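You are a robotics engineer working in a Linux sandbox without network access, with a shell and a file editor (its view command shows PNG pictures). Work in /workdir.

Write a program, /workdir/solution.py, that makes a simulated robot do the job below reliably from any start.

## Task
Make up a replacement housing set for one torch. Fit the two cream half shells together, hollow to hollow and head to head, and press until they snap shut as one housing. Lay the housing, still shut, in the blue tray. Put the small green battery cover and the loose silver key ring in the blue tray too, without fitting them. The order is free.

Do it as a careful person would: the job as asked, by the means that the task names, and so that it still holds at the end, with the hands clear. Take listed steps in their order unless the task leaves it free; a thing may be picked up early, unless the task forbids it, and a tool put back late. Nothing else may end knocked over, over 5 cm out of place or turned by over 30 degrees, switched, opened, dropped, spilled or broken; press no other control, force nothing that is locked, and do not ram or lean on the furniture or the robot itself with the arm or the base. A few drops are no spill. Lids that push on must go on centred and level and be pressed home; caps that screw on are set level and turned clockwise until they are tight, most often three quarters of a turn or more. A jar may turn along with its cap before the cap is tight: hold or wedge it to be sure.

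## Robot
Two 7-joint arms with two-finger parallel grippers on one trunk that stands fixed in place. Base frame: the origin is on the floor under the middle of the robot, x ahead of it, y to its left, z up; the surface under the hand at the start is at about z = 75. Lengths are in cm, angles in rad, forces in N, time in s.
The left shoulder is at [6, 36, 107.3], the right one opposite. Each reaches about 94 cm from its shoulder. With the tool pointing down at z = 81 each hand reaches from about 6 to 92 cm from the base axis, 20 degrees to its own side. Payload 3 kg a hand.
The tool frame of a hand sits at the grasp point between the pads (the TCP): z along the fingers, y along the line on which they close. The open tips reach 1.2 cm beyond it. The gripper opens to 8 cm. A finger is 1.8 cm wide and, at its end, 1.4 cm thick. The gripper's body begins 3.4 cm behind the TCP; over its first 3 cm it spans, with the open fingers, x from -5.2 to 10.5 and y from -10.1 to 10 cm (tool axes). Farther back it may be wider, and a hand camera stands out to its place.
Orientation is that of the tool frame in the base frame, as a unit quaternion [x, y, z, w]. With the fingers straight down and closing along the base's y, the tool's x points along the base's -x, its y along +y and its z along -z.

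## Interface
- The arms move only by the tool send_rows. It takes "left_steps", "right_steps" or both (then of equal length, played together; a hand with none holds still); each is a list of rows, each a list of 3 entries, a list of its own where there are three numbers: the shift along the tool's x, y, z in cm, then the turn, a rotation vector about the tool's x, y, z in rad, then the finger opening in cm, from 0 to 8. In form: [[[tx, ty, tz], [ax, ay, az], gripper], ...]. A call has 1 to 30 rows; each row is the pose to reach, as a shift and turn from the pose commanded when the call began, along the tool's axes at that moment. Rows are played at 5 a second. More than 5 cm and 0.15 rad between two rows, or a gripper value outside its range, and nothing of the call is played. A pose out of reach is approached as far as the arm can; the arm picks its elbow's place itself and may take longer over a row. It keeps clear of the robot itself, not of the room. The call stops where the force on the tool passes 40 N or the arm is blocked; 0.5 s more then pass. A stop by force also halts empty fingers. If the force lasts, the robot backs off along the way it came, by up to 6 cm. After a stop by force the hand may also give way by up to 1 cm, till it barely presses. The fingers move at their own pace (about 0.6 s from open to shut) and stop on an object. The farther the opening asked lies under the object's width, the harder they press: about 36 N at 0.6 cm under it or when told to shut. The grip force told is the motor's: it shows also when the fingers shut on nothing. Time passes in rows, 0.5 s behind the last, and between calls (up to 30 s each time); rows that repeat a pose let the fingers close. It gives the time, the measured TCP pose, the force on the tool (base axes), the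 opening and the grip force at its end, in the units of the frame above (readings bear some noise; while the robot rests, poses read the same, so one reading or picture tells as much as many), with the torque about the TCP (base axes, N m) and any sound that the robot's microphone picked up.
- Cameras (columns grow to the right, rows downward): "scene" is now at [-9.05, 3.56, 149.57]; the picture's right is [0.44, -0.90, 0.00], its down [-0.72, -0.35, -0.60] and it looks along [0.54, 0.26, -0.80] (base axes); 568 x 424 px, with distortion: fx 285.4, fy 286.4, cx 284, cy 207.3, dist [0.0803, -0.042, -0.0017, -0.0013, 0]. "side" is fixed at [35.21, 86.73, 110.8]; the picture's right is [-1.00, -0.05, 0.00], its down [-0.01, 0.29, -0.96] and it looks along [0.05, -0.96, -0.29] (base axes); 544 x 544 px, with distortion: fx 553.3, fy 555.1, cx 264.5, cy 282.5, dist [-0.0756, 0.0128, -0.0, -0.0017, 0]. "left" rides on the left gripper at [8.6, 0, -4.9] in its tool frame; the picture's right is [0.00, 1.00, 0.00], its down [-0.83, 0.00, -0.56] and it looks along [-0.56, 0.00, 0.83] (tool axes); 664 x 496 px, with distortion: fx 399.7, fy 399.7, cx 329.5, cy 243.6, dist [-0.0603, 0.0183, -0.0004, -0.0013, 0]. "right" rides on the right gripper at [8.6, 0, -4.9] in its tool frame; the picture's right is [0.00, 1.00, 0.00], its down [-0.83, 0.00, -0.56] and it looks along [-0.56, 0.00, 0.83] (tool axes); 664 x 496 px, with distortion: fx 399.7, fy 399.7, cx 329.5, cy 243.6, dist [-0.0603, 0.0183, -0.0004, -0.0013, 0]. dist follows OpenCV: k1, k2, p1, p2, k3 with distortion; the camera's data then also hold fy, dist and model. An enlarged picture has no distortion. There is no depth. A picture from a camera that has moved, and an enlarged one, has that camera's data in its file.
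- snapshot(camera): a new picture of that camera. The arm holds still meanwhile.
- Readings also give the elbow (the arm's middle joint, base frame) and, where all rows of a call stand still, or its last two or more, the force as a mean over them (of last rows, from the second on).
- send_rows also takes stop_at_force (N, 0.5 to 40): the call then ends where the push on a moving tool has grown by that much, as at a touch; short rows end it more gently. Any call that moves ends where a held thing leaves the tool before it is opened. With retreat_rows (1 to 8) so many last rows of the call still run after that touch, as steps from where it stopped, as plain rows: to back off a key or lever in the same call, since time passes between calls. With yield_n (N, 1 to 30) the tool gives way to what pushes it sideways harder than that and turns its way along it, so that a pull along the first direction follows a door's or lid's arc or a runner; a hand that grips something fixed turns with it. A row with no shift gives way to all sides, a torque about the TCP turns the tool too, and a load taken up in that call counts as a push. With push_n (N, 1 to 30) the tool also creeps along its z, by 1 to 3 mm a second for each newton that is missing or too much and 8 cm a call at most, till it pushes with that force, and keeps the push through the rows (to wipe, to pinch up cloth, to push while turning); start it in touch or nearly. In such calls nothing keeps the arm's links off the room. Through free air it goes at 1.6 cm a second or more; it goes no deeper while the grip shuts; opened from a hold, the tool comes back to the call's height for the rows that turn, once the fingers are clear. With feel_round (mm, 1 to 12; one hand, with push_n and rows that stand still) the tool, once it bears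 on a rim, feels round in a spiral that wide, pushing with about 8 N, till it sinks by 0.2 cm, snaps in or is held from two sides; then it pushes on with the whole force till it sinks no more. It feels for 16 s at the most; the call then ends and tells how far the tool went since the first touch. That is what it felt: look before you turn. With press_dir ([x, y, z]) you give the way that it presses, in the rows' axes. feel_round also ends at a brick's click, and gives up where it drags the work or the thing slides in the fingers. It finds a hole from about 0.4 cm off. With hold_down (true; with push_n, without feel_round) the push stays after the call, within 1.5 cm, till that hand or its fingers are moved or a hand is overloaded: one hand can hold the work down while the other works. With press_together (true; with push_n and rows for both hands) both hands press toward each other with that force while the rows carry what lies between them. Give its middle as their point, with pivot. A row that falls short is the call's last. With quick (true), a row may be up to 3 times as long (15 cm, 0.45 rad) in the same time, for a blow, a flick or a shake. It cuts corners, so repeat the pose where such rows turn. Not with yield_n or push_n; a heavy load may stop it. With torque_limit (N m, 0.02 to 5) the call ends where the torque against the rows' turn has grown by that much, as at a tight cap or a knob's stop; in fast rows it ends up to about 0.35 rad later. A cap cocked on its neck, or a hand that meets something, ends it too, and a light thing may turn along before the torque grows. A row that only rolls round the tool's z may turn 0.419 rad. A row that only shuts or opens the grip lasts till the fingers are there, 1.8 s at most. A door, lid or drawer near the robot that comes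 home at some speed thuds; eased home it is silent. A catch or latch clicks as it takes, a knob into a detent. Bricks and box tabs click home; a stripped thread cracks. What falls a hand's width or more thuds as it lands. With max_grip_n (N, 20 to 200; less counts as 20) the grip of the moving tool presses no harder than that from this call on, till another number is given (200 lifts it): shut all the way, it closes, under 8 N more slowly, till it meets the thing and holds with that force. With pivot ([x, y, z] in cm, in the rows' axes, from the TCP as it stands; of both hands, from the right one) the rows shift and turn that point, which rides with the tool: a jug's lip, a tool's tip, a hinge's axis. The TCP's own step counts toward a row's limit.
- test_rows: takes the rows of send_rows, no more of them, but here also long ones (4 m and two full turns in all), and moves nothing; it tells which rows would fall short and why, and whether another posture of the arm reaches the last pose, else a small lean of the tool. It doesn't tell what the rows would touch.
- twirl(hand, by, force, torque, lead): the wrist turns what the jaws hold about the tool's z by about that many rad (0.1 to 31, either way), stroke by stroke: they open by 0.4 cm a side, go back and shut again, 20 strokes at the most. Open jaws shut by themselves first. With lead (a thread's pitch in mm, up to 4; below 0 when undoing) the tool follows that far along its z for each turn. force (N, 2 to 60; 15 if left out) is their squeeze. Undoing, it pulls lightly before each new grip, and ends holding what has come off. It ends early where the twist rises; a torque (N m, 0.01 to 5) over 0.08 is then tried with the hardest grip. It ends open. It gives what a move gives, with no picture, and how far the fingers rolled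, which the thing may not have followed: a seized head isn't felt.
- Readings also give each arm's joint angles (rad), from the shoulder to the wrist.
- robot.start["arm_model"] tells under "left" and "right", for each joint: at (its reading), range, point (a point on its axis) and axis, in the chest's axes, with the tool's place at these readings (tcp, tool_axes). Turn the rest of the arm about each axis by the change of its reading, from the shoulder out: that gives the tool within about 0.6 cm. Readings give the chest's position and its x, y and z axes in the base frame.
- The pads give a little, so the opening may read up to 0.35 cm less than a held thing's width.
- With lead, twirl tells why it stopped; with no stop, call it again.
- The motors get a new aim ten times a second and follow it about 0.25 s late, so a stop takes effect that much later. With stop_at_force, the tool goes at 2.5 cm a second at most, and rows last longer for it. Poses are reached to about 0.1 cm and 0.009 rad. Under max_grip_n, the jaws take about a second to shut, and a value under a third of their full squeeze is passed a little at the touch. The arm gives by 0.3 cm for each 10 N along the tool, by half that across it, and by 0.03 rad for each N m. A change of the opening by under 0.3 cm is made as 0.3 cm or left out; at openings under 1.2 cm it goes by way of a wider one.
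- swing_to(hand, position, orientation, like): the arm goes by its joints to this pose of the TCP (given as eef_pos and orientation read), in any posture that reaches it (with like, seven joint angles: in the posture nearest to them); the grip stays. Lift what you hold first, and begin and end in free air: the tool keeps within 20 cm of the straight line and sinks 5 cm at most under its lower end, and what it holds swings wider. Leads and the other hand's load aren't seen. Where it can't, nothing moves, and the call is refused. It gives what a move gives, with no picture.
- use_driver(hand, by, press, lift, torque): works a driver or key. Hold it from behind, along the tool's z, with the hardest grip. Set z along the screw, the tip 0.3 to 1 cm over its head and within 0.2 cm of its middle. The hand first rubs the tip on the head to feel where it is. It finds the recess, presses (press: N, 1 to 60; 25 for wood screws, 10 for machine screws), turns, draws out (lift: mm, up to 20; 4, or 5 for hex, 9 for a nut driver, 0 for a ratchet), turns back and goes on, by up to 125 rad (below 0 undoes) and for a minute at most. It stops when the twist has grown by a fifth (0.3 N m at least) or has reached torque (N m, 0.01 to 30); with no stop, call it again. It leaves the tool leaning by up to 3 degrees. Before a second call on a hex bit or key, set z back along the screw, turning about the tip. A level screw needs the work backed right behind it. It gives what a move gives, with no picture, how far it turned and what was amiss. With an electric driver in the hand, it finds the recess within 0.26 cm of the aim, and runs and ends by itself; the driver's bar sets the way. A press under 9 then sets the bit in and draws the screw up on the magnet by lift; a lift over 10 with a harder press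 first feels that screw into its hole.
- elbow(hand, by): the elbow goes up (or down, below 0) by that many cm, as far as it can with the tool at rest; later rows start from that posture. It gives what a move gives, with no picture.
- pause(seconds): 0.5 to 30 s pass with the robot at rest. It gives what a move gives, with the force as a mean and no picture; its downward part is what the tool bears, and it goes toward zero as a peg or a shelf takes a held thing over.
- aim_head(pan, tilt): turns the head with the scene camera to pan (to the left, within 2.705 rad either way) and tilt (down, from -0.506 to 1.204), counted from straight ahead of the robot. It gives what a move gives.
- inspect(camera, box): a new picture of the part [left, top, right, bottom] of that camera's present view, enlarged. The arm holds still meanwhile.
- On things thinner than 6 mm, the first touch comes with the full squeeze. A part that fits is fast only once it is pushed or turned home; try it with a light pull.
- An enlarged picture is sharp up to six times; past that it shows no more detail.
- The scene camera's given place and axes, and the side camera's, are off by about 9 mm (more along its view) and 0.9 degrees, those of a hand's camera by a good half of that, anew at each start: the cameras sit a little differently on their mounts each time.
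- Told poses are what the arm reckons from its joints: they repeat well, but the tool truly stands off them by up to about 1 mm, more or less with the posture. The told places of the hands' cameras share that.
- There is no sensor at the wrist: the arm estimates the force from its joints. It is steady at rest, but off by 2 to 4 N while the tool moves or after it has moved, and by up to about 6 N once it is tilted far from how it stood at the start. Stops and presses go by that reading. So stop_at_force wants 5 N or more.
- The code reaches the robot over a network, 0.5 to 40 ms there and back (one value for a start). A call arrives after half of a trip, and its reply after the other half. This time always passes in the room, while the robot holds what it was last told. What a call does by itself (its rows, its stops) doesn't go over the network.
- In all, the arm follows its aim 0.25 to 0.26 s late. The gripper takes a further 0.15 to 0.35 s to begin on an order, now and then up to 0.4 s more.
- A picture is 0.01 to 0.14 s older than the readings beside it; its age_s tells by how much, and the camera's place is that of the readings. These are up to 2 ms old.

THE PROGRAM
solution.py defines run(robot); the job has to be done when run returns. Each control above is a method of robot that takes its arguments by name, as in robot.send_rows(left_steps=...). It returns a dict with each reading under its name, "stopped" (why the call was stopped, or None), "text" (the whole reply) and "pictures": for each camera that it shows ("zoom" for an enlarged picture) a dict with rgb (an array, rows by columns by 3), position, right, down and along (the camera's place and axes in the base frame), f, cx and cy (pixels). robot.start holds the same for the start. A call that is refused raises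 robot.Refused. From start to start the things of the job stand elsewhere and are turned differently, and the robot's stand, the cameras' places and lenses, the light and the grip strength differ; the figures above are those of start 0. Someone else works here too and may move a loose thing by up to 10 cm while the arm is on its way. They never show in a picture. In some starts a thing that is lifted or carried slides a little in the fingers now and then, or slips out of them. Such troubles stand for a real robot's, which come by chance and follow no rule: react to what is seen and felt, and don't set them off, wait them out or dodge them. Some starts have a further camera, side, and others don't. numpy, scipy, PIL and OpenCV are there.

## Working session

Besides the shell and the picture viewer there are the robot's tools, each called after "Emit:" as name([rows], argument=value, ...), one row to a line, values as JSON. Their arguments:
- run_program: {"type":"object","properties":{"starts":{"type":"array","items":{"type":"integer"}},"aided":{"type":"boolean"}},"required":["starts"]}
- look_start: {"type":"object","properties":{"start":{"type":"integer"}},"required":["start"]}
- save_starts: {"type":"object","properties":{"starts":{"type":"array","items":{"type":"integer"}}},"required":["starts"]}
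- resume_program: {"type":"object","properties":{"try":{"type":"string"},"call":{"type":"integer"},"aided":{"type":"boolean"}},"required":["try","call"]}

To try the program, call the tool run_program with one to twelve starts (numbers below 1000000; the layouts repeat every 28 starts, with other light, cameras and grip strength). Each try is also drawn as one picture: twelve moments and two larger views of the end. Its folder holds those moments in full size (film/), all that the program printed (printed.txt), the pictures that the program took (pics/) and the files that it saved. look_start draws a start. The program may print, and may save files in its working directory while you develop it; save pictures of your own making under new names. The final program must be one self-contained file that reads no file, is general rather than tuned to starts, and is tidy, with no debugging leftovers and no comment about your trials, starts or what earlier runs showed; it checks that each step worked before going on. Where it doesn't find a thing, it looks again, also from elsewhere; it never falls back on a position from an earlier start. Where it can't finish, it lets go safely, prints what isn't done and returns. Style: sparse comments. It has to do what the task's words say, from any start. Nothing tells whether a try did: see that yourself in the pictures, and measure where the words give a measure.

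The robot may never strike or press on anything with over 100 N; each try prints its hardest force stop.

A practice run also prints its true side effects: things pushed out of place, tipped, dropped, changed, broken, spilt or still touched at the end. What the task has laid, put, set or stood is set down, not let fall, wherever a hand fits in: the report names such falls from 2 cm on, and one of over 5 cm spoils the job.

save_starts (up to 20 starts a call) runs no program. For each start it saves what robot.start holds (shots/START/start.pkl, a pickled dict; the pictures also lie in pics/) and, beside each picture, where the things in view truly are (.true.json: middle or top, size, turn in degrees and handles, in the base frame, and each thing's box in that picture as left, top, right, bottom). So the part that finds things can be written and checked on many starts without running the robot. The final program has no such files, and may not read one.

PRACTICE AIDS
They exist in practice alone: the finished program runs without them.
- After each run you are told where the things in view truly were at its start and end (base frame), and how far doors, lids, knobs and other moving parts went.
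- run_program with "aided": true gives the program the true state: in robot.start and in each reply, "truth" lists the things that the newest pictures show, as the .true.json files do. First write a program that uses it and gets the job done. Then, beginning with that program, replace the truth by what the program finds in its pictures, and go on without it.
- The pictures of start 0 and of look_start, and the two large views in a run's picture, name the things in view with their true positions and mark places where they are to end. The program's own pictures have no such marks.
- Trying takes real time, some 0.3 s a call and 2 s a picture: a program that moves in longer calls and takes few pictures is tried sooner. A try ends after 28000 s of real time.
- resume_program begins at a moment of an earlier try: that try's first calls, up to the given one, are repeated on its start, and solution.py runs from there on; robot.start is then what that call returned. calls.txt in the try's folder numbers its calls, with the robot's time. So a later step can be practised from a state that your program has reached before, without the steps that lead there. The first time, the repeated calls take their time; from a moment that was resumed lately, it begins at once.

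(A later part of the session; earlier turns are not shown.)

```bash
cd /workdir; ls; wc -l src/* dev/*.py; cat src/a_model.py src/b_geom.py
```

```text
__pycache__
dev
pics
runs
shots
solution.py
src
start0
   97 src/a_model.py
  289 src/b_geom.py
  102 src/c_arm.py
  132 src/d_find.py
  393 src/e_job.py
    8 dev/base.py
   49 dev/build.py
   25 dev/e1.py
   41 dev/e2.py
   38 dev/e3.py
   32 dev/e4.py
   19 dev/e5.py
   57 dev/e6.py
   14 dev/e7.py
   18 dev/e9.py
   25 dev/hooks.py
   21 dev/lay.py
   59 dev/lib.py
    8 dev/mont.py
   11 dev/runs.py
   12 dev/sheet.py
  100 dev/shell.py
    7 dev/t1.py
    8 dev/t2.py
   16 dev/t3.py
   23 dev/t4.py
   17 dev/t5.py
   22 dev/t6.py
   23 dev/t7.py
  100 dev/vis.py
 1766 total
"""Snap two torch half shells together; lay housing, battery cover and key ring in the blue tray."""
import collections
import itertools

import cv2
import numpy as np
from scipy.interpolate import CubicSpline
from scipy.optimize import least_squares
from scipy.spatial import cKDTree
from scipy.spatial.transform import Rotation as Rot

UP = np.array([0.0, 0.0, 1.0])
CAM_AT = np.array([8.6, 0.0, -4.9])
CAM_ALONG = np.array([-0.5625, 0.0, 0.8268])
OVERHEAD = 0.597  # lean of the tool that points its camera straight down
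TIP = 1.23
CREAM, BLUE = (-0.45, 1.4, -0.5), (-1.0, 0.0, 1.0)
FINE = (0.4, 0.3, 0.2, 0.1, 0.06, 0.05)
SHOULDER = {'right': np.array([6.0, -36.0]), 'left': np.array([6.0, 36.0])}

# Outside of a half shell (x to the head, y to the handle, parting plane z = 0):
# radii in 0.1 mm, ring by ring from the tail, each ring from the handle side over the back.
TAIL_ANGLES = np.radians([2, 15, 30, 45, 60, 75, 90])
STATIONS = [-1.7, -1.3, -0.9, -0.5, -0.15, 0.15, 0.4, 0.6, 0.8, 1.0, 1.25, 1.5, 1.8, 2.2, 2.6, 2.95, 3.13]
RADII = np.array([
    [151, 151, 151, 151, 151, 151, 151, 151, 151, 151, 151, 151, 151],
    [153, 153, 152, 150, 149, 147, 146, 145, 146, 146, 147, 147, 146],
    [160, 158, 154, 149, 142, 137, 135, 135, 137, 140, 143, 144, 145],
    [164, 162, 154, 144, 133, 126, 123, 123, 127, 132, 138, 142, 142],
    [168, 165, 154, 139, 126, 118, 114, 115, 120, 127, 135, 140, 140],
    [171, 168, 155, 134, 123, 114, 111, 112, 117, 125, 135, 139, 138],
    [179, 175, 159, 135, 122, 113, 111, 113, 120, 128, 139, 137, 131],
    [184, 180, 163, 137, 122, 113, 111, 115, 124, 132, 144, 136, 126],
    [185, 181, 164, 137, 122, 113, 111, 116, 125, 133, 144, 136, 125],
    [183, 179, 163, 137, 121, 112, 110, 114, 123, 131, 143, 137, 127],
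    [178, 173, 158, 134, 120, 111, 108, 111, 118, 127, 138, 137, 131],
    [170, 165, 150, 130, 117, 108, 105, 106, 112, 119, 131, 134, 132],
    [162, 154, 141, 124, 111, 105, 102, 103, 105, 112, 121, 126, 127],
    [148, 142, 130, 115, 106, 103, 101, 102, 102, 104, 110, 114, 115],
    [131, 126, 116, 108, 104, 103, 102, 102, 101, 101, 102, 103, 104],
    [115, 113, 110, 108, 107, 107, 106, 105, 104, 104, 103, 103, 103],
    [115, 116, 114, 114, 113, 113, 112, 111, 110, 109, 109, 109, 109],
    [122, 123, 122, 121, 120, 120, 119, 118, 118, 117, 117, 116, 117],
    [129, 129, 128, 127, 127, 125, 124, 125, 124, 123, 123, 123, 123],
    [131, 131, 130, 130, 129, 128, 128, 127, 127, 126, 126, 125, 125],
    [133, 133, 132, 131, 131, 130, 129, 129, 128, 127, 127, 127, 126],
    [134, 135, 133, 133, 132, 131, 131, 131, 130, 130, 129, 129, 128],
    [134, 133, 133, 133, 132, 131, 130, 129, 128, 127, 127, 127, 126]]) / 100
HATCH = (-2.0, -0.15, 0.43)  # battery opening: from x, to x, height


def shell_surface():
    rings, spokes = RADII.shape
    u = np.linspace(0, rings - 1, 4 * rings - 3)
    a = np.linspace(0, np.pi, 4 * spokes - 3)
    r = CubicSpline(np.arange(rings), RADII)(u)
    r = CubicSpline(np.linspace(0, np.pi, spokes), r, axis=1)(a)
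    polar = np.interp(u, np.arange(len(TAIL_ANGLES)), TAIL_ANGLES)[:, None]
    x = np.interp(u, len(TAIL_ANGLES) - 1 + np.arange(len(STATIONS)), STATIONS)[:, None]
    out = np.stack(np.broadcast_arrays(-np.cos(polar), np.sin(polar) * np.cos(a), np.sin(polar) * np.sin(a)), -1)
    mesh = np.stack(np.broadcast_arrays(x, -0.15 + 0 * a, 0.0), -1) + out * r[..., None]
    for ring in mesh:
        if HATCH[0] < ring[-1, 0] < HATCH[1]:
            k = np.flatnonzero((ring[:, 1] < -0.5) & (ring[:, 2] < HATCH[2]))[0]
            ring[k:] = ring[k] + (ring[k - 1] - ring[k]) * (HATCH[2] - ring[k, 2]) / (ring[k - 1, 2] - ring[k, 2])
    lip = mesh[-1:] - 0.17 * out[-1:]
    return np.concatenate([mesh, lip, lip])


def away_from_notches(points):
    x, y, z = points[..., 0], points[..., 1], abs(points[..., 2])
    hatch = (np.minimum(abs(x - HATCH[0]), abs(x - HATCH[1])) < 0.15) & (y < -0.5) & (z < 0.5)
    eyelet = (abs(x + 3.2) < 0.3) & (abs(y + 0.1) < 0.28) & (z < 0.22)
    button = (x > 0.1) & (x < 1.0) & (y > 0.4) & (z < 0.35)
    screw = (x > -2.8) & (x < -2.45) & (y < -0.5) & (z < 0.15)
    return ~(hatch | eyelet | button | screw)


UPPER = shell_surface()
LOWER = UPPER * [1, 1, -1]
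HOUSING = np.concatenate([UPPER, LOWER[:, ::-1], UPPER[:, :1]], axis=1)

TRAY_OUTSIDE, TRAY_INSIDE, TRAY_HEIGHT, TRAY_FLOOR = np.array([7.8, 9.8]), np.array([6.6, 8.6]), 4.0, 0.3
RING_RADIUS = 1.17
CUP_PITCH, CUP_RESTS = -0.044, [(-0.056, 1.2), (-0.384, 1.2)]  # a half lying hollow up: its rolls and heights at rest


def box_outline(half, z=0.0, count=12):
    s = np.linspace(-1, 1, count + 1)[:-1] + 1 / count
    one = np.ones(count)
    xy = np.vstack([np.c_[one, s], np.c_[-s, one], np.c_[-one, -s], np.c_[s, -one]]) * half
    return np.c_[xy, np.full(len(xy), z)]


TRAY = np.array([box_outline(TRAY_OUTSIDE - 0.3, 0.0, 30), box_outline(TRAY_OUTSIDE, TRAY_HEIGHT, 30)])
SHELL_OUTLINE = np.r_[UPPER[::-1, 0], UPPER[:, -1]]
HANDLE_HOLE = np.array([(-0.85 + np.cos(a), 0.8 + 0.3 * np.sin(a), 0) for a in np.arange(0, 6.2, 0.4)])

def turn(axes, angles):
    return Rot.from_euler(axes, angles).as_matrix()


def hand_down(yaw, lean=0.0):
    """Fingers down; at yaw 0 the camera is on the robot's side, and a lean lifts the camera."""
    return turn('z', yaw) @ np.diag([-1.0, 1.0, -1.0]) @ turn('y', lean)


def heading(v):
    return np.arctan2(v[1], v[0])


def along(yaw):
    return np.array([np.cos(yaw), np.sin(yaw), 0.0])


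def wrap(a):
    return (a + np.pi) % (2 * np.pi) - np.pi


def at_height(p, z):
    return np.array([p[0], p[1], z], float)


def flat_distance(a, b):
    return np.linalg.norm(np.asarray(a)[..., :2] - np.asarray(b)[..., :2], axis=-1)


def box_distance(points, half, middle=(0, 0)):
    outside = abs(points[..., :2] - middle) - half
    return np.linalg.norm(np.maximum(outside, 0), axis=-1) + np.minimum(outside.max(-1), 0)


def angle_between(a, b):
    return Rot.from_matrix(a.T @ b).magnitude()


class View:
    """A picture with its camera; mount is the camera's shift and turn from its told place."""

    def __init__(self, pic, mount):
        self.rgb = pic['rgb']
        self.told = np.array(pic['position'], float)
        u, _, vt = np.linalg.svd(np.array([pic['right'], pic['down'], pic['along']], float).T)
        self.told_axes = u @ vt
        self.K = np.array([[pic['f'], 0, pic['cx']], [0, pic.get('fy', pic['f']), pic['cy']], [0, 0, 1.0]])
        self.dist = np.array(pic.get('dist', np.zeros(5)), float)
        self.clear = np.ones(self.rgb.shape[:2], np.uint8)
        self.remount(mount)

    def remount(self, mount):
        self.c = self.told + self.told_axes @ mount[:3]
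        self.R = self.told_axes @ Rot.from_rotvec(mount[3:6]).as_matrix()

    def project(self, points):
        q = (np.asarray(points, float) - self.c) @ self.R
        z = np.maximum(q[..., 2], 1e-3)
        x, y = q[..., 0] / z, q[..., 1] / z
        k1, k2, p1, p2, k3 = self.dist
        r2 = np.minimum(x * x + y * y, 2.0)
        g = 1 + r2 * (k1 + r2 * (k2 + r2 * k3))
        u = x * g + 2 * p1 * x * y + p2 * (r2 + 2 * x * x)
        v = y * g + p1 * (r2 + 2 * y * y) + 2 * p2 * x * y
        return np.stack([self.K[0, 0] * u + self.K[0, 2], self.K[1, 1] * v + self.K[1, 2]], -1)

    def on_plane(self, uv, z):
        uv = np.asarray(uv, float).reshape(-1, 1, 2)
        n = cv2.undistortPointsIter(uv, self.K, self.dist, None, None, (3, 20, 1e-6)).reshape(-1, 2)
        d = np.c_[n, np.ones(len(n))] @ self.R.T
        return self.c + d * ((z - self.c[2]) / np.minimum(d[:, 2], -1e-3))[:, None]

    def scale(self, point):
        return self.K[0, 0] / np.linalg.norm(point - self.c)

    def inside(self, uv, margin=2):
        h, w = self.rgb.shape[:2]
        return ((uv > margin) & (uv < [w - 1 - margin, h - 1 - margin])).all(-1)

    def sample(self, points, image):
        uv = self.project(points).astype(np.float32)
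        return cv2.remap(image, uv[..., 0], uv[..., 1], cv2.INTER_LINEAR), self.inside(uv)

    def hide_hand(self, hand, gap, loaded):
        inner, wide = (0, 2.0) if loaded else (gap / 2 - 0.25, 1.3)
        tip = 2.8 if loaded else 1.5
        profile = [(inner, tip), (gap / 2 + 1.7, 1.5), (gap / 2 + 2.9, -2.0), (gap / 2 + 2.9, -3.4), (inner, -3.4)]
        for side in (-1, 1):
            corners = hand.place([(x, side * y, z) for x in (-wide, wide) for y, z in profile])
            cv2.fillConvexPoly(self.clear, cv2.convexHull(self.project(corners).astype(np.int32)), 0)

    def plan(self, z, step, centre=None, half=None):
        """The picture drawn onto a level plane: grid, colours, and where it was seen."""
        if centre is None:
            centre = self.on_plane(self.K[:2, 2], z)[0]
            half = min(0.9 * np.linalg.norm(centre - self.c), 40)
        grid = plane_grid(centre, half, step, z)
        blur = 0.4 * step * self.scale(at_height(centre, z))
        rgb, seen = self.sample(grid, cv2.GaussianBlur(self.rgb.astype(np.float32), (0, 0), blur))
        steep = flat_distance(grid, self.c) < 1.8 * (self.c[2] - z)
        return grid, rgb, seen & steep & (self.sample(grid, self.clear)[0] > 0)


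def plane_grid(centre, half, step, z):
    a = np.arange(-half, half + step / 2, step)
    x, y = np.meshgrid(centre[0] + a, centre[1] + a, indexing='ij')
    return np.dstack([x, y, np.full_like(x, z)])


def disc(radius):
    return cv2.getStructuringElement(cv2.MORPH_ELLIPSE, (2 * int(round(radius)) + 1,) * 2)


def grow(mask, radius):
    return cv2.dilate(mask.astype(np.uint8), disc(radius)) > 0


def bench_print(view):
    """The bench's lettering, free of gloss, and a mask of what is not bench."""
    f = view.rgb.astype(np.float32)
    r, g, b = f[..., 0], f[..., 1], f[..., 2]
    other = (f.min(2) > 150) | (g > 175) | (g - r > 22) | (b - r > 50) | (r - g > 90) | (view.clear == 0)
    return r - b, grow(other, 3).astype(np.float32)


def match_print(a, b, centre, z, search, step=0.07, win=20):
    grid = plane_grid(centre, 18, step, z)
    maps = []
    for view in (a, b):
        ink, other = bench_print(view)
        image, seen = view.sample(grid, ink)
        image = cv2.GaussianBlur(image, (0, 0), 1.0)
        near = np.linalg.norm(grid - view.c, axis=2) < 45
        maps.append((image - cv2.GaussianBlur(image, (0, 0), 7), seen & near & (view.sample(grid, other)[0] < 0.01)))
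    (first, free_a), (second, free_b) = maps
    s = int(search / step)
    e = win + s + 1
    usable = np.zeros(first.shape, np.uint8)
    usable[e:-e, e:-e] = cv2.erode((free_a & free_b).astype(np.uint8), np.ones((2 * win + 1,) * 2))[e:-e, e:-e]
    corners = cv2.goodFeaturesToTrack(first, 80, 0.05, 16, mask=usable, blockSize=15)
    found = []
    for x, y in [] if corners is None else corners.reshape(-1, 2).astype(int):
        m = cv2.matchTemplate(second[y - win - s:y + win + s + 1, x - win - s:x + win + s + 1],
                              first[y - win:y + win + 1, x - win:x + win + 1], cv2.TM_CCOEFF_NORMED)
        _, top, _, (i, j) = cv2.minMaxLoc(m)
        if top < 0.8 or not (0 < i < 2 * s and 0 < j < 2 * s):
            continue
        n = m[j - 1:j + 2, i - 1:i + 2].astype(float)
        mixed = (n[2, 2] + n[0, 0] - n[2, 0] - n[0, 2]) / 4
        bend = np.array([[n[2, 1] - 2 * top + n[0, 1], mixed], [mixed, n[1, 2] - 2 * top + n[1, 0]]])
        d = -np.linalg.pinv(bend) @ [(n[2, 1] - n[0, 1]) / 2, (n[1, 2] - n[1, 0]) / 2]
        if abs(d).max() < 1:
            shift = step * np.array([j - s + d[0], i - s + d[1], 0])
            found.append(np.r_[a.project(grid[y, x]), b.project(grid[y, x] + shift)])
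    return np.array(found).reshape(-1, 4)


def calibrate(views, bench):
    """The mount and bench height at which all views of the lettering agree, and the number of matches."""
    guess = np.r_[np.zeros(6), bench]
    spread = np.array([0.5, 0.5, 0.5, 0.01, 0.01, 0.01, 0.3])
    x, count = guess, 0
    for search in (1.8, 0.35):
        for view in views:
            view.remount(x)
        spots = [view.on_plane(view.K[:2, 2] - [0, 30], x[6])[0] for view in views]
        pairs = [(views[i], views[j], match_print(views[i], views[j], (spots[i] + spots[j]) / 2, x[6], search))
                 for i, j in itertools.combinations(range(len(views)), 2) if flat_distance(spots[i], spots[j]) < 24]
        pairs = [pair for pair in pairs if len(pair[2]) > 3]

        def misfit(x):
            for view in views:
                view.remount(x)
            gaps = [(a.on_plane(m[:, :2], x[6]) - b.on_plane(m[:, 2:], x[6]))[:, :2].ravel() for a, b, m in pairs]
            return np.concatenate(gaps + [0.02 * (x - guess) / spread])

        x = least_squares(misfit, x, loss='soft_l1', f_scale=0.02, x_scale=spread).x
        count = np.sum(abs(misfit(x)[:-7]) < 0.05) // 2
    return x[:6], x[6], count


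def silhouette(view, mesh, count=240):
    """Vertices on the outline of a mesh in a view, with the outward normals in the picture."""
    uv = view.project(mesh)
    flat = uv.reshape(-1, 2)
    q = (uv - flat.min(0)) * 300 / np.ptp(flat, axis=0).max() + 10
    mask = np.zeros((320, 320), np.uint8)
    c = (q[::2, ::2] * 16).round().astype(np.int32)
    for quad in np.stack([c[:-1, :-1], c[1:, :-1], c[1:, 1:], c[:-1, 1:]], 2).reshape(-1, 4, 2):
        cv2.fillConvexPoly(mask, quad, 255, 8, 4)
    border = max(cv2.findContours(mask, cv2.RETR_EXTERNAL, cv2.CHAIN_APPROX_NONE)[0], key=len)[:, 0].astype(float)
    tangent = sum(np.roll(border, -d, 0) - np.roll(border, d, 0) for d in (2, 3, 4, 5))
    normal = np.c_[-tangent[:, 1], tangent[:, 0]] / (np.linalg.norm(tangent, axis=1)[:, None] + 1e-9)
    pick = np.linspace(0, len(border) - 1, count).astype(int)
    border, normal, q = border[pick], normal[pick], q.reshape(-1, 2)
    distance, near = cKDTree(q).query(border, 12)
    outward = np.einsum('ijk,ik->ij', q[near] - border[:, None], normal)
    best = np.arange(count), (outward - 0.02 * distance ** 2).argmax(1)
    keep = (distance[best] < 4) & (outward[best] > -1.5)
    index, first = np.unique(near[best][keep], return_index=True)
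    return index, normal[keep][first]


def rim(view, mesh):
    """As silhouette, for the rim of a shell that lies hollow up."""
    ids = np.arange(mesh[..., 0].size).reshape(mesh.shape[:2])[:-2]
    index = np.r_[ids[::-1, 0], ids[:, -1]]
    uv = view.project(mesh.reshape(-1, 3)[index])
    tangent = np.gradient(uv, axis=0)
    normal = np.c_[-tangent[:, 1], tangent[:, 0]] / (np.linalg.norm(tangent, axis=1)[:, None] + 1e-9)
    return index, normal * np.sign(np.sum(normal * (uv - uv.mean(0))))


def walls(view, mesh):
    """As silhouette, for a box given by the points along its foot and along its top."""
    foot, top = mesh
    run = np.roll(top, -1, 0) - np.roll(top, 1, 0)
    outward = np.cross(run / np.linalg.norm(run, axis=1)[:, None], UP)
    index = np.arange(len(top)) + len(top) * (np.sum((view.c - top) * np.cross(run, top - foot), 1) < 0)
    points = mesh.reshape(-1, 3)[index]
    uv = view.project(points)
    tangent = view.project(points + 0.01 * run) - uv
    normal = np.c_[-tangent[:, 1], tangent[:, 0]] / (np.linalg.norm(tangent, axis=1)[:, None] + 1e-9)
    return index, normal * np.sign(np.sum(normal * (view.project(points + 0.01 * outward) - uv), 1))[:, None]


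def find_edges(image, uv, normal, reach):
    """Offset along each normal to the image's steepest fall, and the height of that fall."""
    s = np.arange(-int(reach) - 3, int(reach) + 4)
    lines = (uv[:, None] + s[None, :, None] * normal[:, None]).astype(np.float32)
    values = cv2.remap(image, lines[..., 0], lines[..., 1], cv2.INTER_LINEAR, borderMode=cv2.BORDER_REPLICATE)
    fall, s = values[:, :-2] - values[:, 2:], s[1:-1]
    i, j = np.arange(len(fall)), (fall * np.exp(-0.5 * (s / (1.2 * reach)) ** 2))[:, 1:-1].argmax(1) + 1
    a, b, c = fall[i, j - 1], fall[i, j], fall[i, j + 1]
    return s[j] + np.clip(0.5 * (a - c) / np.minimum(a - 2 * b + c, -1e-3), -1, 1), b


class Pose:
    def __init__(self, R, t, score=0.0):
        self.R, self.t, self.score = R, np.array(t, float), score

    def place(self, points):
        return np.asarray(points, float) @ self.R.T + self.t

    def local(self, points):
        return (np.asarray(points, float) - self.t) @ self.R

    def __matmul__(self, other):
        return Pose(self.R @ other.R, self.place(other.t), other.score)

    def inverse(self):
        return Pose(self.R.T, -self.R.T @ self.t)


def fit_pose(view, mesh, guess, spread, edge=silhouette, hidden=None, tint=CREAM, reaches=FINE):
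    """Draws the mesh's outline onto the pictures' edges; the score is the share of it that fits.

    spread: how far the guess may be off in x, y, z and about the part's own axes.
    """
    R, t, score = guess.R, guess.t, 0.0
    image = cv2.GaussianBlur(view.rgb.astype(np.float32) @ np.float32(tint), (0, 0), 1.0)
    plain = away_from_notches(mesh).ravel()
    stiffness = np.diag((0.05 / np.array(spread, float)) ** 2)
    for reach in reaches:
        world = mesh @ R.T + t
        index, normal = edge(view, world)
        points = world.reshape(-1, 3)[index]
        clear, inside = view.sample(points[None], view.clear)
        use = plain[index] & inside[0] & (clear[0] > 0)
        if hidden is not None:
            use &= ~hidden(points)
        if use.sum() < 20:
            return Pose(R, t)
        points, normal, scale = points[use], normal[use], view.scale(t)
        uv = view.project(points)
        e, strength = find_edges(image, uv, normal, max(reach * scale, 1.5))
        slope = np.stack([((view.project(points + 0.01 * a) - uv) * normal).sum(1) for a in np.eye(3)], 1)
        slope, e = slope / (0.01 * scale), e / scale
        J = np.c_[slope, np.cross(points - t, slope) @ R]
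        drift = np.r_[t - guess.t, Rot.from_matrix(guess.R.T @ R).as_rotvec()]
        x = np.zeros(6)
        for _ in range(5):
            w = np.clip(strength / 12, 0, 1) / (1 + ((e - J @ x) / (reach / 3)) ** 2)
            x = np.linalg.solve(J.T @ (J * w[:, None]) + stiffness, J.T @ (w * e) - stiffness @ drift)
        t, R = t + x[:3], R @ Rot.from_rotvec(x[3:]).as_matrix()
        score = np.mean((abs(e - J @ x) < 0.6 * reach) & (strength > 5))
    return Pose(R, t, score)
```

```bash
cd /workdir; cat src/c_arm.py src/d_find.py
```

```text
class Arm:
    def __init__(self, robot, name):
        self.robot, self.name = robot, name
        self.mount = np.zeros(6)
        self.heard = ''
        self.read(robot.start)
        self.opening = min(self.gap, 8.0)

    def read(self, reply):
        self.p = np.array(reply[self.name + '_eef_pos'], float)
        self.R = Rot.from_quat(reply[self.name + '_orientation']).as_matrix()
        self.gap = reply[self.name + '_finger_gap']
        self.force = np.array(reply[self.name + '_force'], float)
        self.wrist = reply[self.name + '_joint angles'][6]
        self.stopped = reply['stopped']
        self.heard += ' '.join(line for line in reply['text'].splitlines() if line.startswith('heard'))

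    @property
    def pose(self):
        return Pose(self.R, self.p)

    def send(self, steps, **options):
        rows = [[np.asarray(d, float).tolist(), np.asarray(w, float).tolist(), float(self.opening)] for d, w in steps]
        self.read(self.robot.send_rows(**{self.name + '_steps': rows}, **options))

    def bearing(self, p):
        return heading(np.asarray(p)[:2] - SHOULDER[self.name])

    def twist(self, p, R):
        """How far from the middle of its range the wrist stands in this pose."""
        return wrap(heading(R[:, 1]) - np.pi / 2 - self.bearing(p) - 0.785)

    def path(self, p, R, step):
        """Poses along the straight line to a goal, turning the way that the wrist's range allows."""
        yaw0, yaw1 = heading(self.R[:, 1]), heading(R[:, 1])
        sweep = wrap(yaw1 - yaw0)
        if abs(sweep) > 0.3:
            now = self.twist(self.p, self.R)
            now += 2 * np.pi * round((-self.wrist - 0.785 - now) / (2 * np.pi))
            sweep = self.twist(p, R) + self.bearing(p) - now - self.bearing(self.p)
        tilt = Rot.from_matrix(self.R.T @ turn('z', -sweep) @ R).as_rotvec()
        n = int(max(np.linalg.norm(p - self.p) / step, (abs(sweep) + np.linalg.norm(tilt)) / 0.135)) + 1
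        return [(self.p + (p - self.p) * s, turn('z', sweep * s) @ self.R @ Rot.from_rotvec(tilt * s).as_matrix())
                for s in np.arange(1, n + 1) / n]

    def move(self, p, R=None, step=4.0, rest=0, **options):
        p, R = np.array(p, float), self.R if R is None else R
        short = 0
        while short < 3:
            path = self.path(p, R, step)
            part = [q for q in itertools.takewhile(lambda q: angle_between(self.R, q[1]) < 2.8, path[:30 - rest])]
            steps = [(self.R.T @ (q - self.p), Rot.from_matrix(self.R.T @ Q).as_rotvec()) for q, Q in part]
            self.send(steps + steps[-1:] * rest, **options)
            if self.stopped:
                return False
            if np.linalg.norm(self.p - p) < 0.4 and angle_between(self.R, R) < 0.04:
                return True
            short += 1 if len(part) == len(path) else 0.3
        return False

    def settle(self, p, R, within=0.03):
        for _ in range(4):
            if self.stopped or (np.linalg.norm(self.p - p) < within and angle_between(self.R, R) < 0.008):
                break
            self.move(p, R, step=1.0, rest=1)

    def shift(self, d, step=1.0, rest=0, **options):
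        n = min(int(np.linalg.norm(d) / step) + 1, 30 - rest)
        steps = [(self.R.T @ d * k / n, np.zeros(3)) for k in range(1, n + 1)]
        self.send(steps + steps[-1:] * rest, **options)

    def stay(self, rows, **options):
        self.send([(np.zeros(3), np.zeros(3))] * rows, **options)

    def jaws(self, opening, rows=4, **options):
        self.opening = opening
        self.stay(rows, **options)

    def aim(self, target, distance, yaw, lean=OVERHEAD):
        R = hand_down(yaw, lean)
        return target - R @ (distance * CAM_ALONG + CAM_AT), R

    def view(self, pic):
        view = View(pic, self.mount)
        view.hide_hand(self.pose, self.gap, self.opening == 0)
        return view

    def look(self):
        return self.view(self.robot.snapshot(camera=self.name)['pictures'][self.name])

    def zoom(self, target, half):
        lens = self.robot.start['pictures'][self.name]
        q = self.R.T @ (target - self.p) - CAM_AT
        depth = q @ CAM_ALONG
        middle = np.array([q[1], q @ np.cross(CAM_ALONG, [0, 1, 0])]) * lens['f'] / depth + [lens['cx'], lens['cy']]
        size = np.array(lens['rgb'].shape[1::-1])
        span = np.minimum(half * lens['f'] / depth * size / size[1], size / 2)
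        middle = np.clip(middle, span, size - span)
        box = np.r_[middle - span, middle + span].astype(int).tolist()
        return self.view(self.robot.inspect(camera=self.name, box=box)['pictures']['zoom'])



def peaks(score, least, apart):
    top = (score > least) & (score >= cv2.dilate(score, disc(apart)))
    found = []
    for cell in sorted(zip(*np.nonzero(top)), key=lambda cell: -score[cell]):
        if all(np.hypot(cell[0] - i, cell[1] - j) > apart for i, j in found):
            found.append(cell)
    return found


def match_shape(grid, member, outlines, band, yaws, least):
    """Poses at which a shape is filled with member and the band around it is free of it."""
    step = grid[1, 0, 0] - grid[0, 0, 0]
    n = int((np.linalg.norm(outlines[0][:, :2], axis=1).max() + band) / step) + 1
    scores = []
    for yaw in yaws:
        shape = np.zeros((2 * n + 1,) * 2, np.uint8)
        corners = [(((o @ turn('z', yaw).T)[:, 1::-1] / step + n) * 16).astype(np.int32) for o in outlines]
        inside = cv2.fillPoly(shape, corners, 1, shift=4) > 0
        around = grow(inside, band / step) & ~inside
        kernel = inside / inside.sum() - around / around.sum()
        scores.append(cv2.filter2D(np.float32(member), -1, kernel, borderType=cv2.BORDER_CONSTANT))
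    scores = np.array(scores)
    best = scores.max(0)
    return [Pose(turn('z', yaws[scores[:, i, j].argmax()]), grid[i, j], best[i, j])
            for i, j in peaks(best, least, 2.0 / step)]


def find_shells(view, bench):
    grid, rgb, seen = view.plan(bench + 0.7, 0.2)
    r, g, b = cv2.split(rgb)
    member = seen & (g > 105) & (r > 0.93 * g) & (r < 1.16 * g) & ((b < 0.9 * g) | (g > 240))
    found = match_shape(grid, member, [SHELL_OUTLINE, HANDLE_HOLE], 0.4, np.arange(36) * np.pi / 18, 0.45)
    for pose in found:
        shaded = (flat_distance(grid, pose.t) < 3.2) & seen & (g > 130) & (g < 245) & (r < 1.16 * g)
        pose.pale = np.percentile((b / (g + 1))[shaded], 25) if shaded.any() else 1
        pose.score -= 4 * max(pose.pale - 0.84, 0)
    return [pose for pose in found if pose.score > 0.4]


def find_covers(view, bench, **where):
    step = 0.04 if where else 0.12
    grid, rgb, seen = view.plan(bench + 0.3, step, **where)
    r, g, b = cv2.split(rgb)
    green = seen & (g > 80) & (r < 0.8 * g) & (b < 0.88 * g)
    count, labels, stats, _ = cv2.connectedComponentsWithStats(green.astype(np.uint8))
    found = []
    for k in 1 + np.flatnonzero(stats[1:, cv2.CC_STAT_AREA] * step ** 2 > 1.5):
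        points = grid[labels == k]
        spread, axes = np.linalg.eigh(np.cov(points[:, :2].T))
        width, length = np.sqrt(12 * spread)
        if 2.8 < length < 4.3 and 0.5 < width < 2.0 and len(points) * step ** 2 > 0.88 * length * width:
            found.append(Pose(turn('z', heading(axes[:, 1])), at_height(points.mean(0), bench), 1 - abs(length - 3.5)))
    return found


def find_rings(view, bench, shells, **where):
    """Silver rings, with x along the chain. A ring beside a white torch scores below zero."""
    step = 0.04 if where else 0.09
    grid, rgb, seen = view.plan(bench + 0.15, step, **where)
    white = cv2.GaussianBlur(np.where(seen, rgb.min(2), 0), (0, 0), 0.06 / step)
    padded, n = np.pad(white, 50), len(white)

    def at(radius, a):
        i, j = np.round(50 + radius / step * along(a)[:2]).astype(int)
        return padded[i:i + n, j:j + n]

    ridges = [at(RING_RADIUS, a) - np.maximum(at(RING_RADIUS - 0.36, a), at(RING_RADIUS + 0.36, a))
              for a in np.arange(24) * np.pi / 12]
    score = sum(np.clip(ridge / 30, -0.5, 1) for ridge in ridges) / 24
    bulk = cv2.morphologyEx(white, cv2.MORPH_OPEN, disc(0.8 / step))
    sharp = bulk - cv2.erode(np.where(seen, bulk, 255), disc(0.4 / step)) > 55
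    torches = grid[(bulk > 130) & sharp & ~grow(rgb[..., 0] < 0.8 * rgb[..., 1] - 20, 0.3 / step)]
    for shell in shells:
        torches = torches[flat_distance(torches, shell.t) > 4.2]
    found = []
    for cell in peaks(score, 0.6, 1.5 / step):
        near = flat_distance(grid, grid[cell])
        centre = np.average(grid[near < 0.25], axis=0, weights=np.maximum(score[near < 0.25] - 0.7 * score[cell], 0))
        beside = (near > 1.5) & (near < 2.3)
        d = grid[beside] - centre
        chain = np.sum(np.maximum(white - bulk - 25, 0)[beside] * np.exp(2j * np.arctan2(d[:, 1], d[:, 0])))
        attached = np.sum(flat_distance(torches, centre) < 4.4) * step ** 2 > 0.1
        found.append(Pose(turn('z', np.angle(chain) / 2), at_height(centre, bench), -1 if attached else score[cell]))
    return found


def fit_tray(view, guess):
    return fit_pose(view, TRAY, guess, [3, 3, 0.01, 0.001, 0.001, 0.3], walls, tint=BLUE, reaches=(1.5, 1, 0.6, 0.4))


def blue(rgb):
    r, g, b = cv2.split(rgb)
    return (b > 1.2 * g) & (b > r + 45)


def tray_stands(view, tray, contents):
    """Whether a view, however little it shows of the tray, agrees with the tray's pose."""
    grid, rgb, seen = view.plan(tray.t[2] + TRAY_HEIGHT, 0.25)
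    down = (grid - view.c) * TRAY_HEIGHT / (view.c[2] - grid[..., 2:])
    outside = np.min([box_distance(tray.local(grid + s * down), TRAY_OUTSIDE) for s in (0, 0.5, 1)], axis=0)
    bare = (rgb[..., 2] - rgb[..., 0] < 0.3 * rgb[..., 2]) & (rgb[..., 1] < 125)
    for thing in contents:
        bare &= flat_distance(grid + 0.7 * down, thing.t) > 4.5
    wrong = seen & np.where(outside < 0, bare, blue(rgb)) & (abs(outside) > 0.6)
    return cv2.erode(wrong.astype(np.uint8), disc(1)).sum() < 20


def find_trays(view, bench):
    grid, rgb, seen = view.plan(bench + TRAY_HEIGHT, 0.4)
    found = match_shape(grid, seen * (blue(rgb) - 0.4), [box_outline(TRAY_OUTSIDE)], 1.5, np.arange(24) * np.pi / 24, 0.5)
    trays = [fit_tray(view, Pose(pose.R, at_height(pose.t, bench))) for pose in found[:1]]
    return [Pose(tray.R, tray.t, tray.score * found[0].score) for tray in trays if tray.score > 0.6]


def find_press(view, bench):
    grid, rgb, seen = view.plan(bench + 2, 0.5)
    r, g, b = cv2.split(rgb)
    teal = seen & (g > 1.2 * r + 6) & (b > 0.97 * g) & (b < 1.28 * g)
    return grid[cv2.morphologyEx(teal.astype(np.uint8), cv2.MORPH_OPEN, disc(2)) > 0]


def fit_shell(view, guess, bench):
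    """Tells the half that lies dome up from the one that lies hollow up, and gives its pose."""
    level = turn('z', heading(guess.R[:, 0]))
    fits = [('upper', fit_pose(view, UPPER, Pose(level, at_height(guess.t, bench)), [1, 1, 0.02, 0.002, 0.002, 0.3],
                               reaches=(0.7,) + FINE))]
    for roll, height in CUP_RESTS:
        cup = Pose(level @ turn('YX', [CUP_PITCH, roll]), at_height(guess.t, bench + height))
        fits.append(('lower', fit_pose(view, LOWER, cup, [1, 1, 0.03, 0.01, 0.005, 0.3], rim, reaches=(0.7,) + FINE)))
    return max(fits, key=lambda fit: fit[1].score)
```

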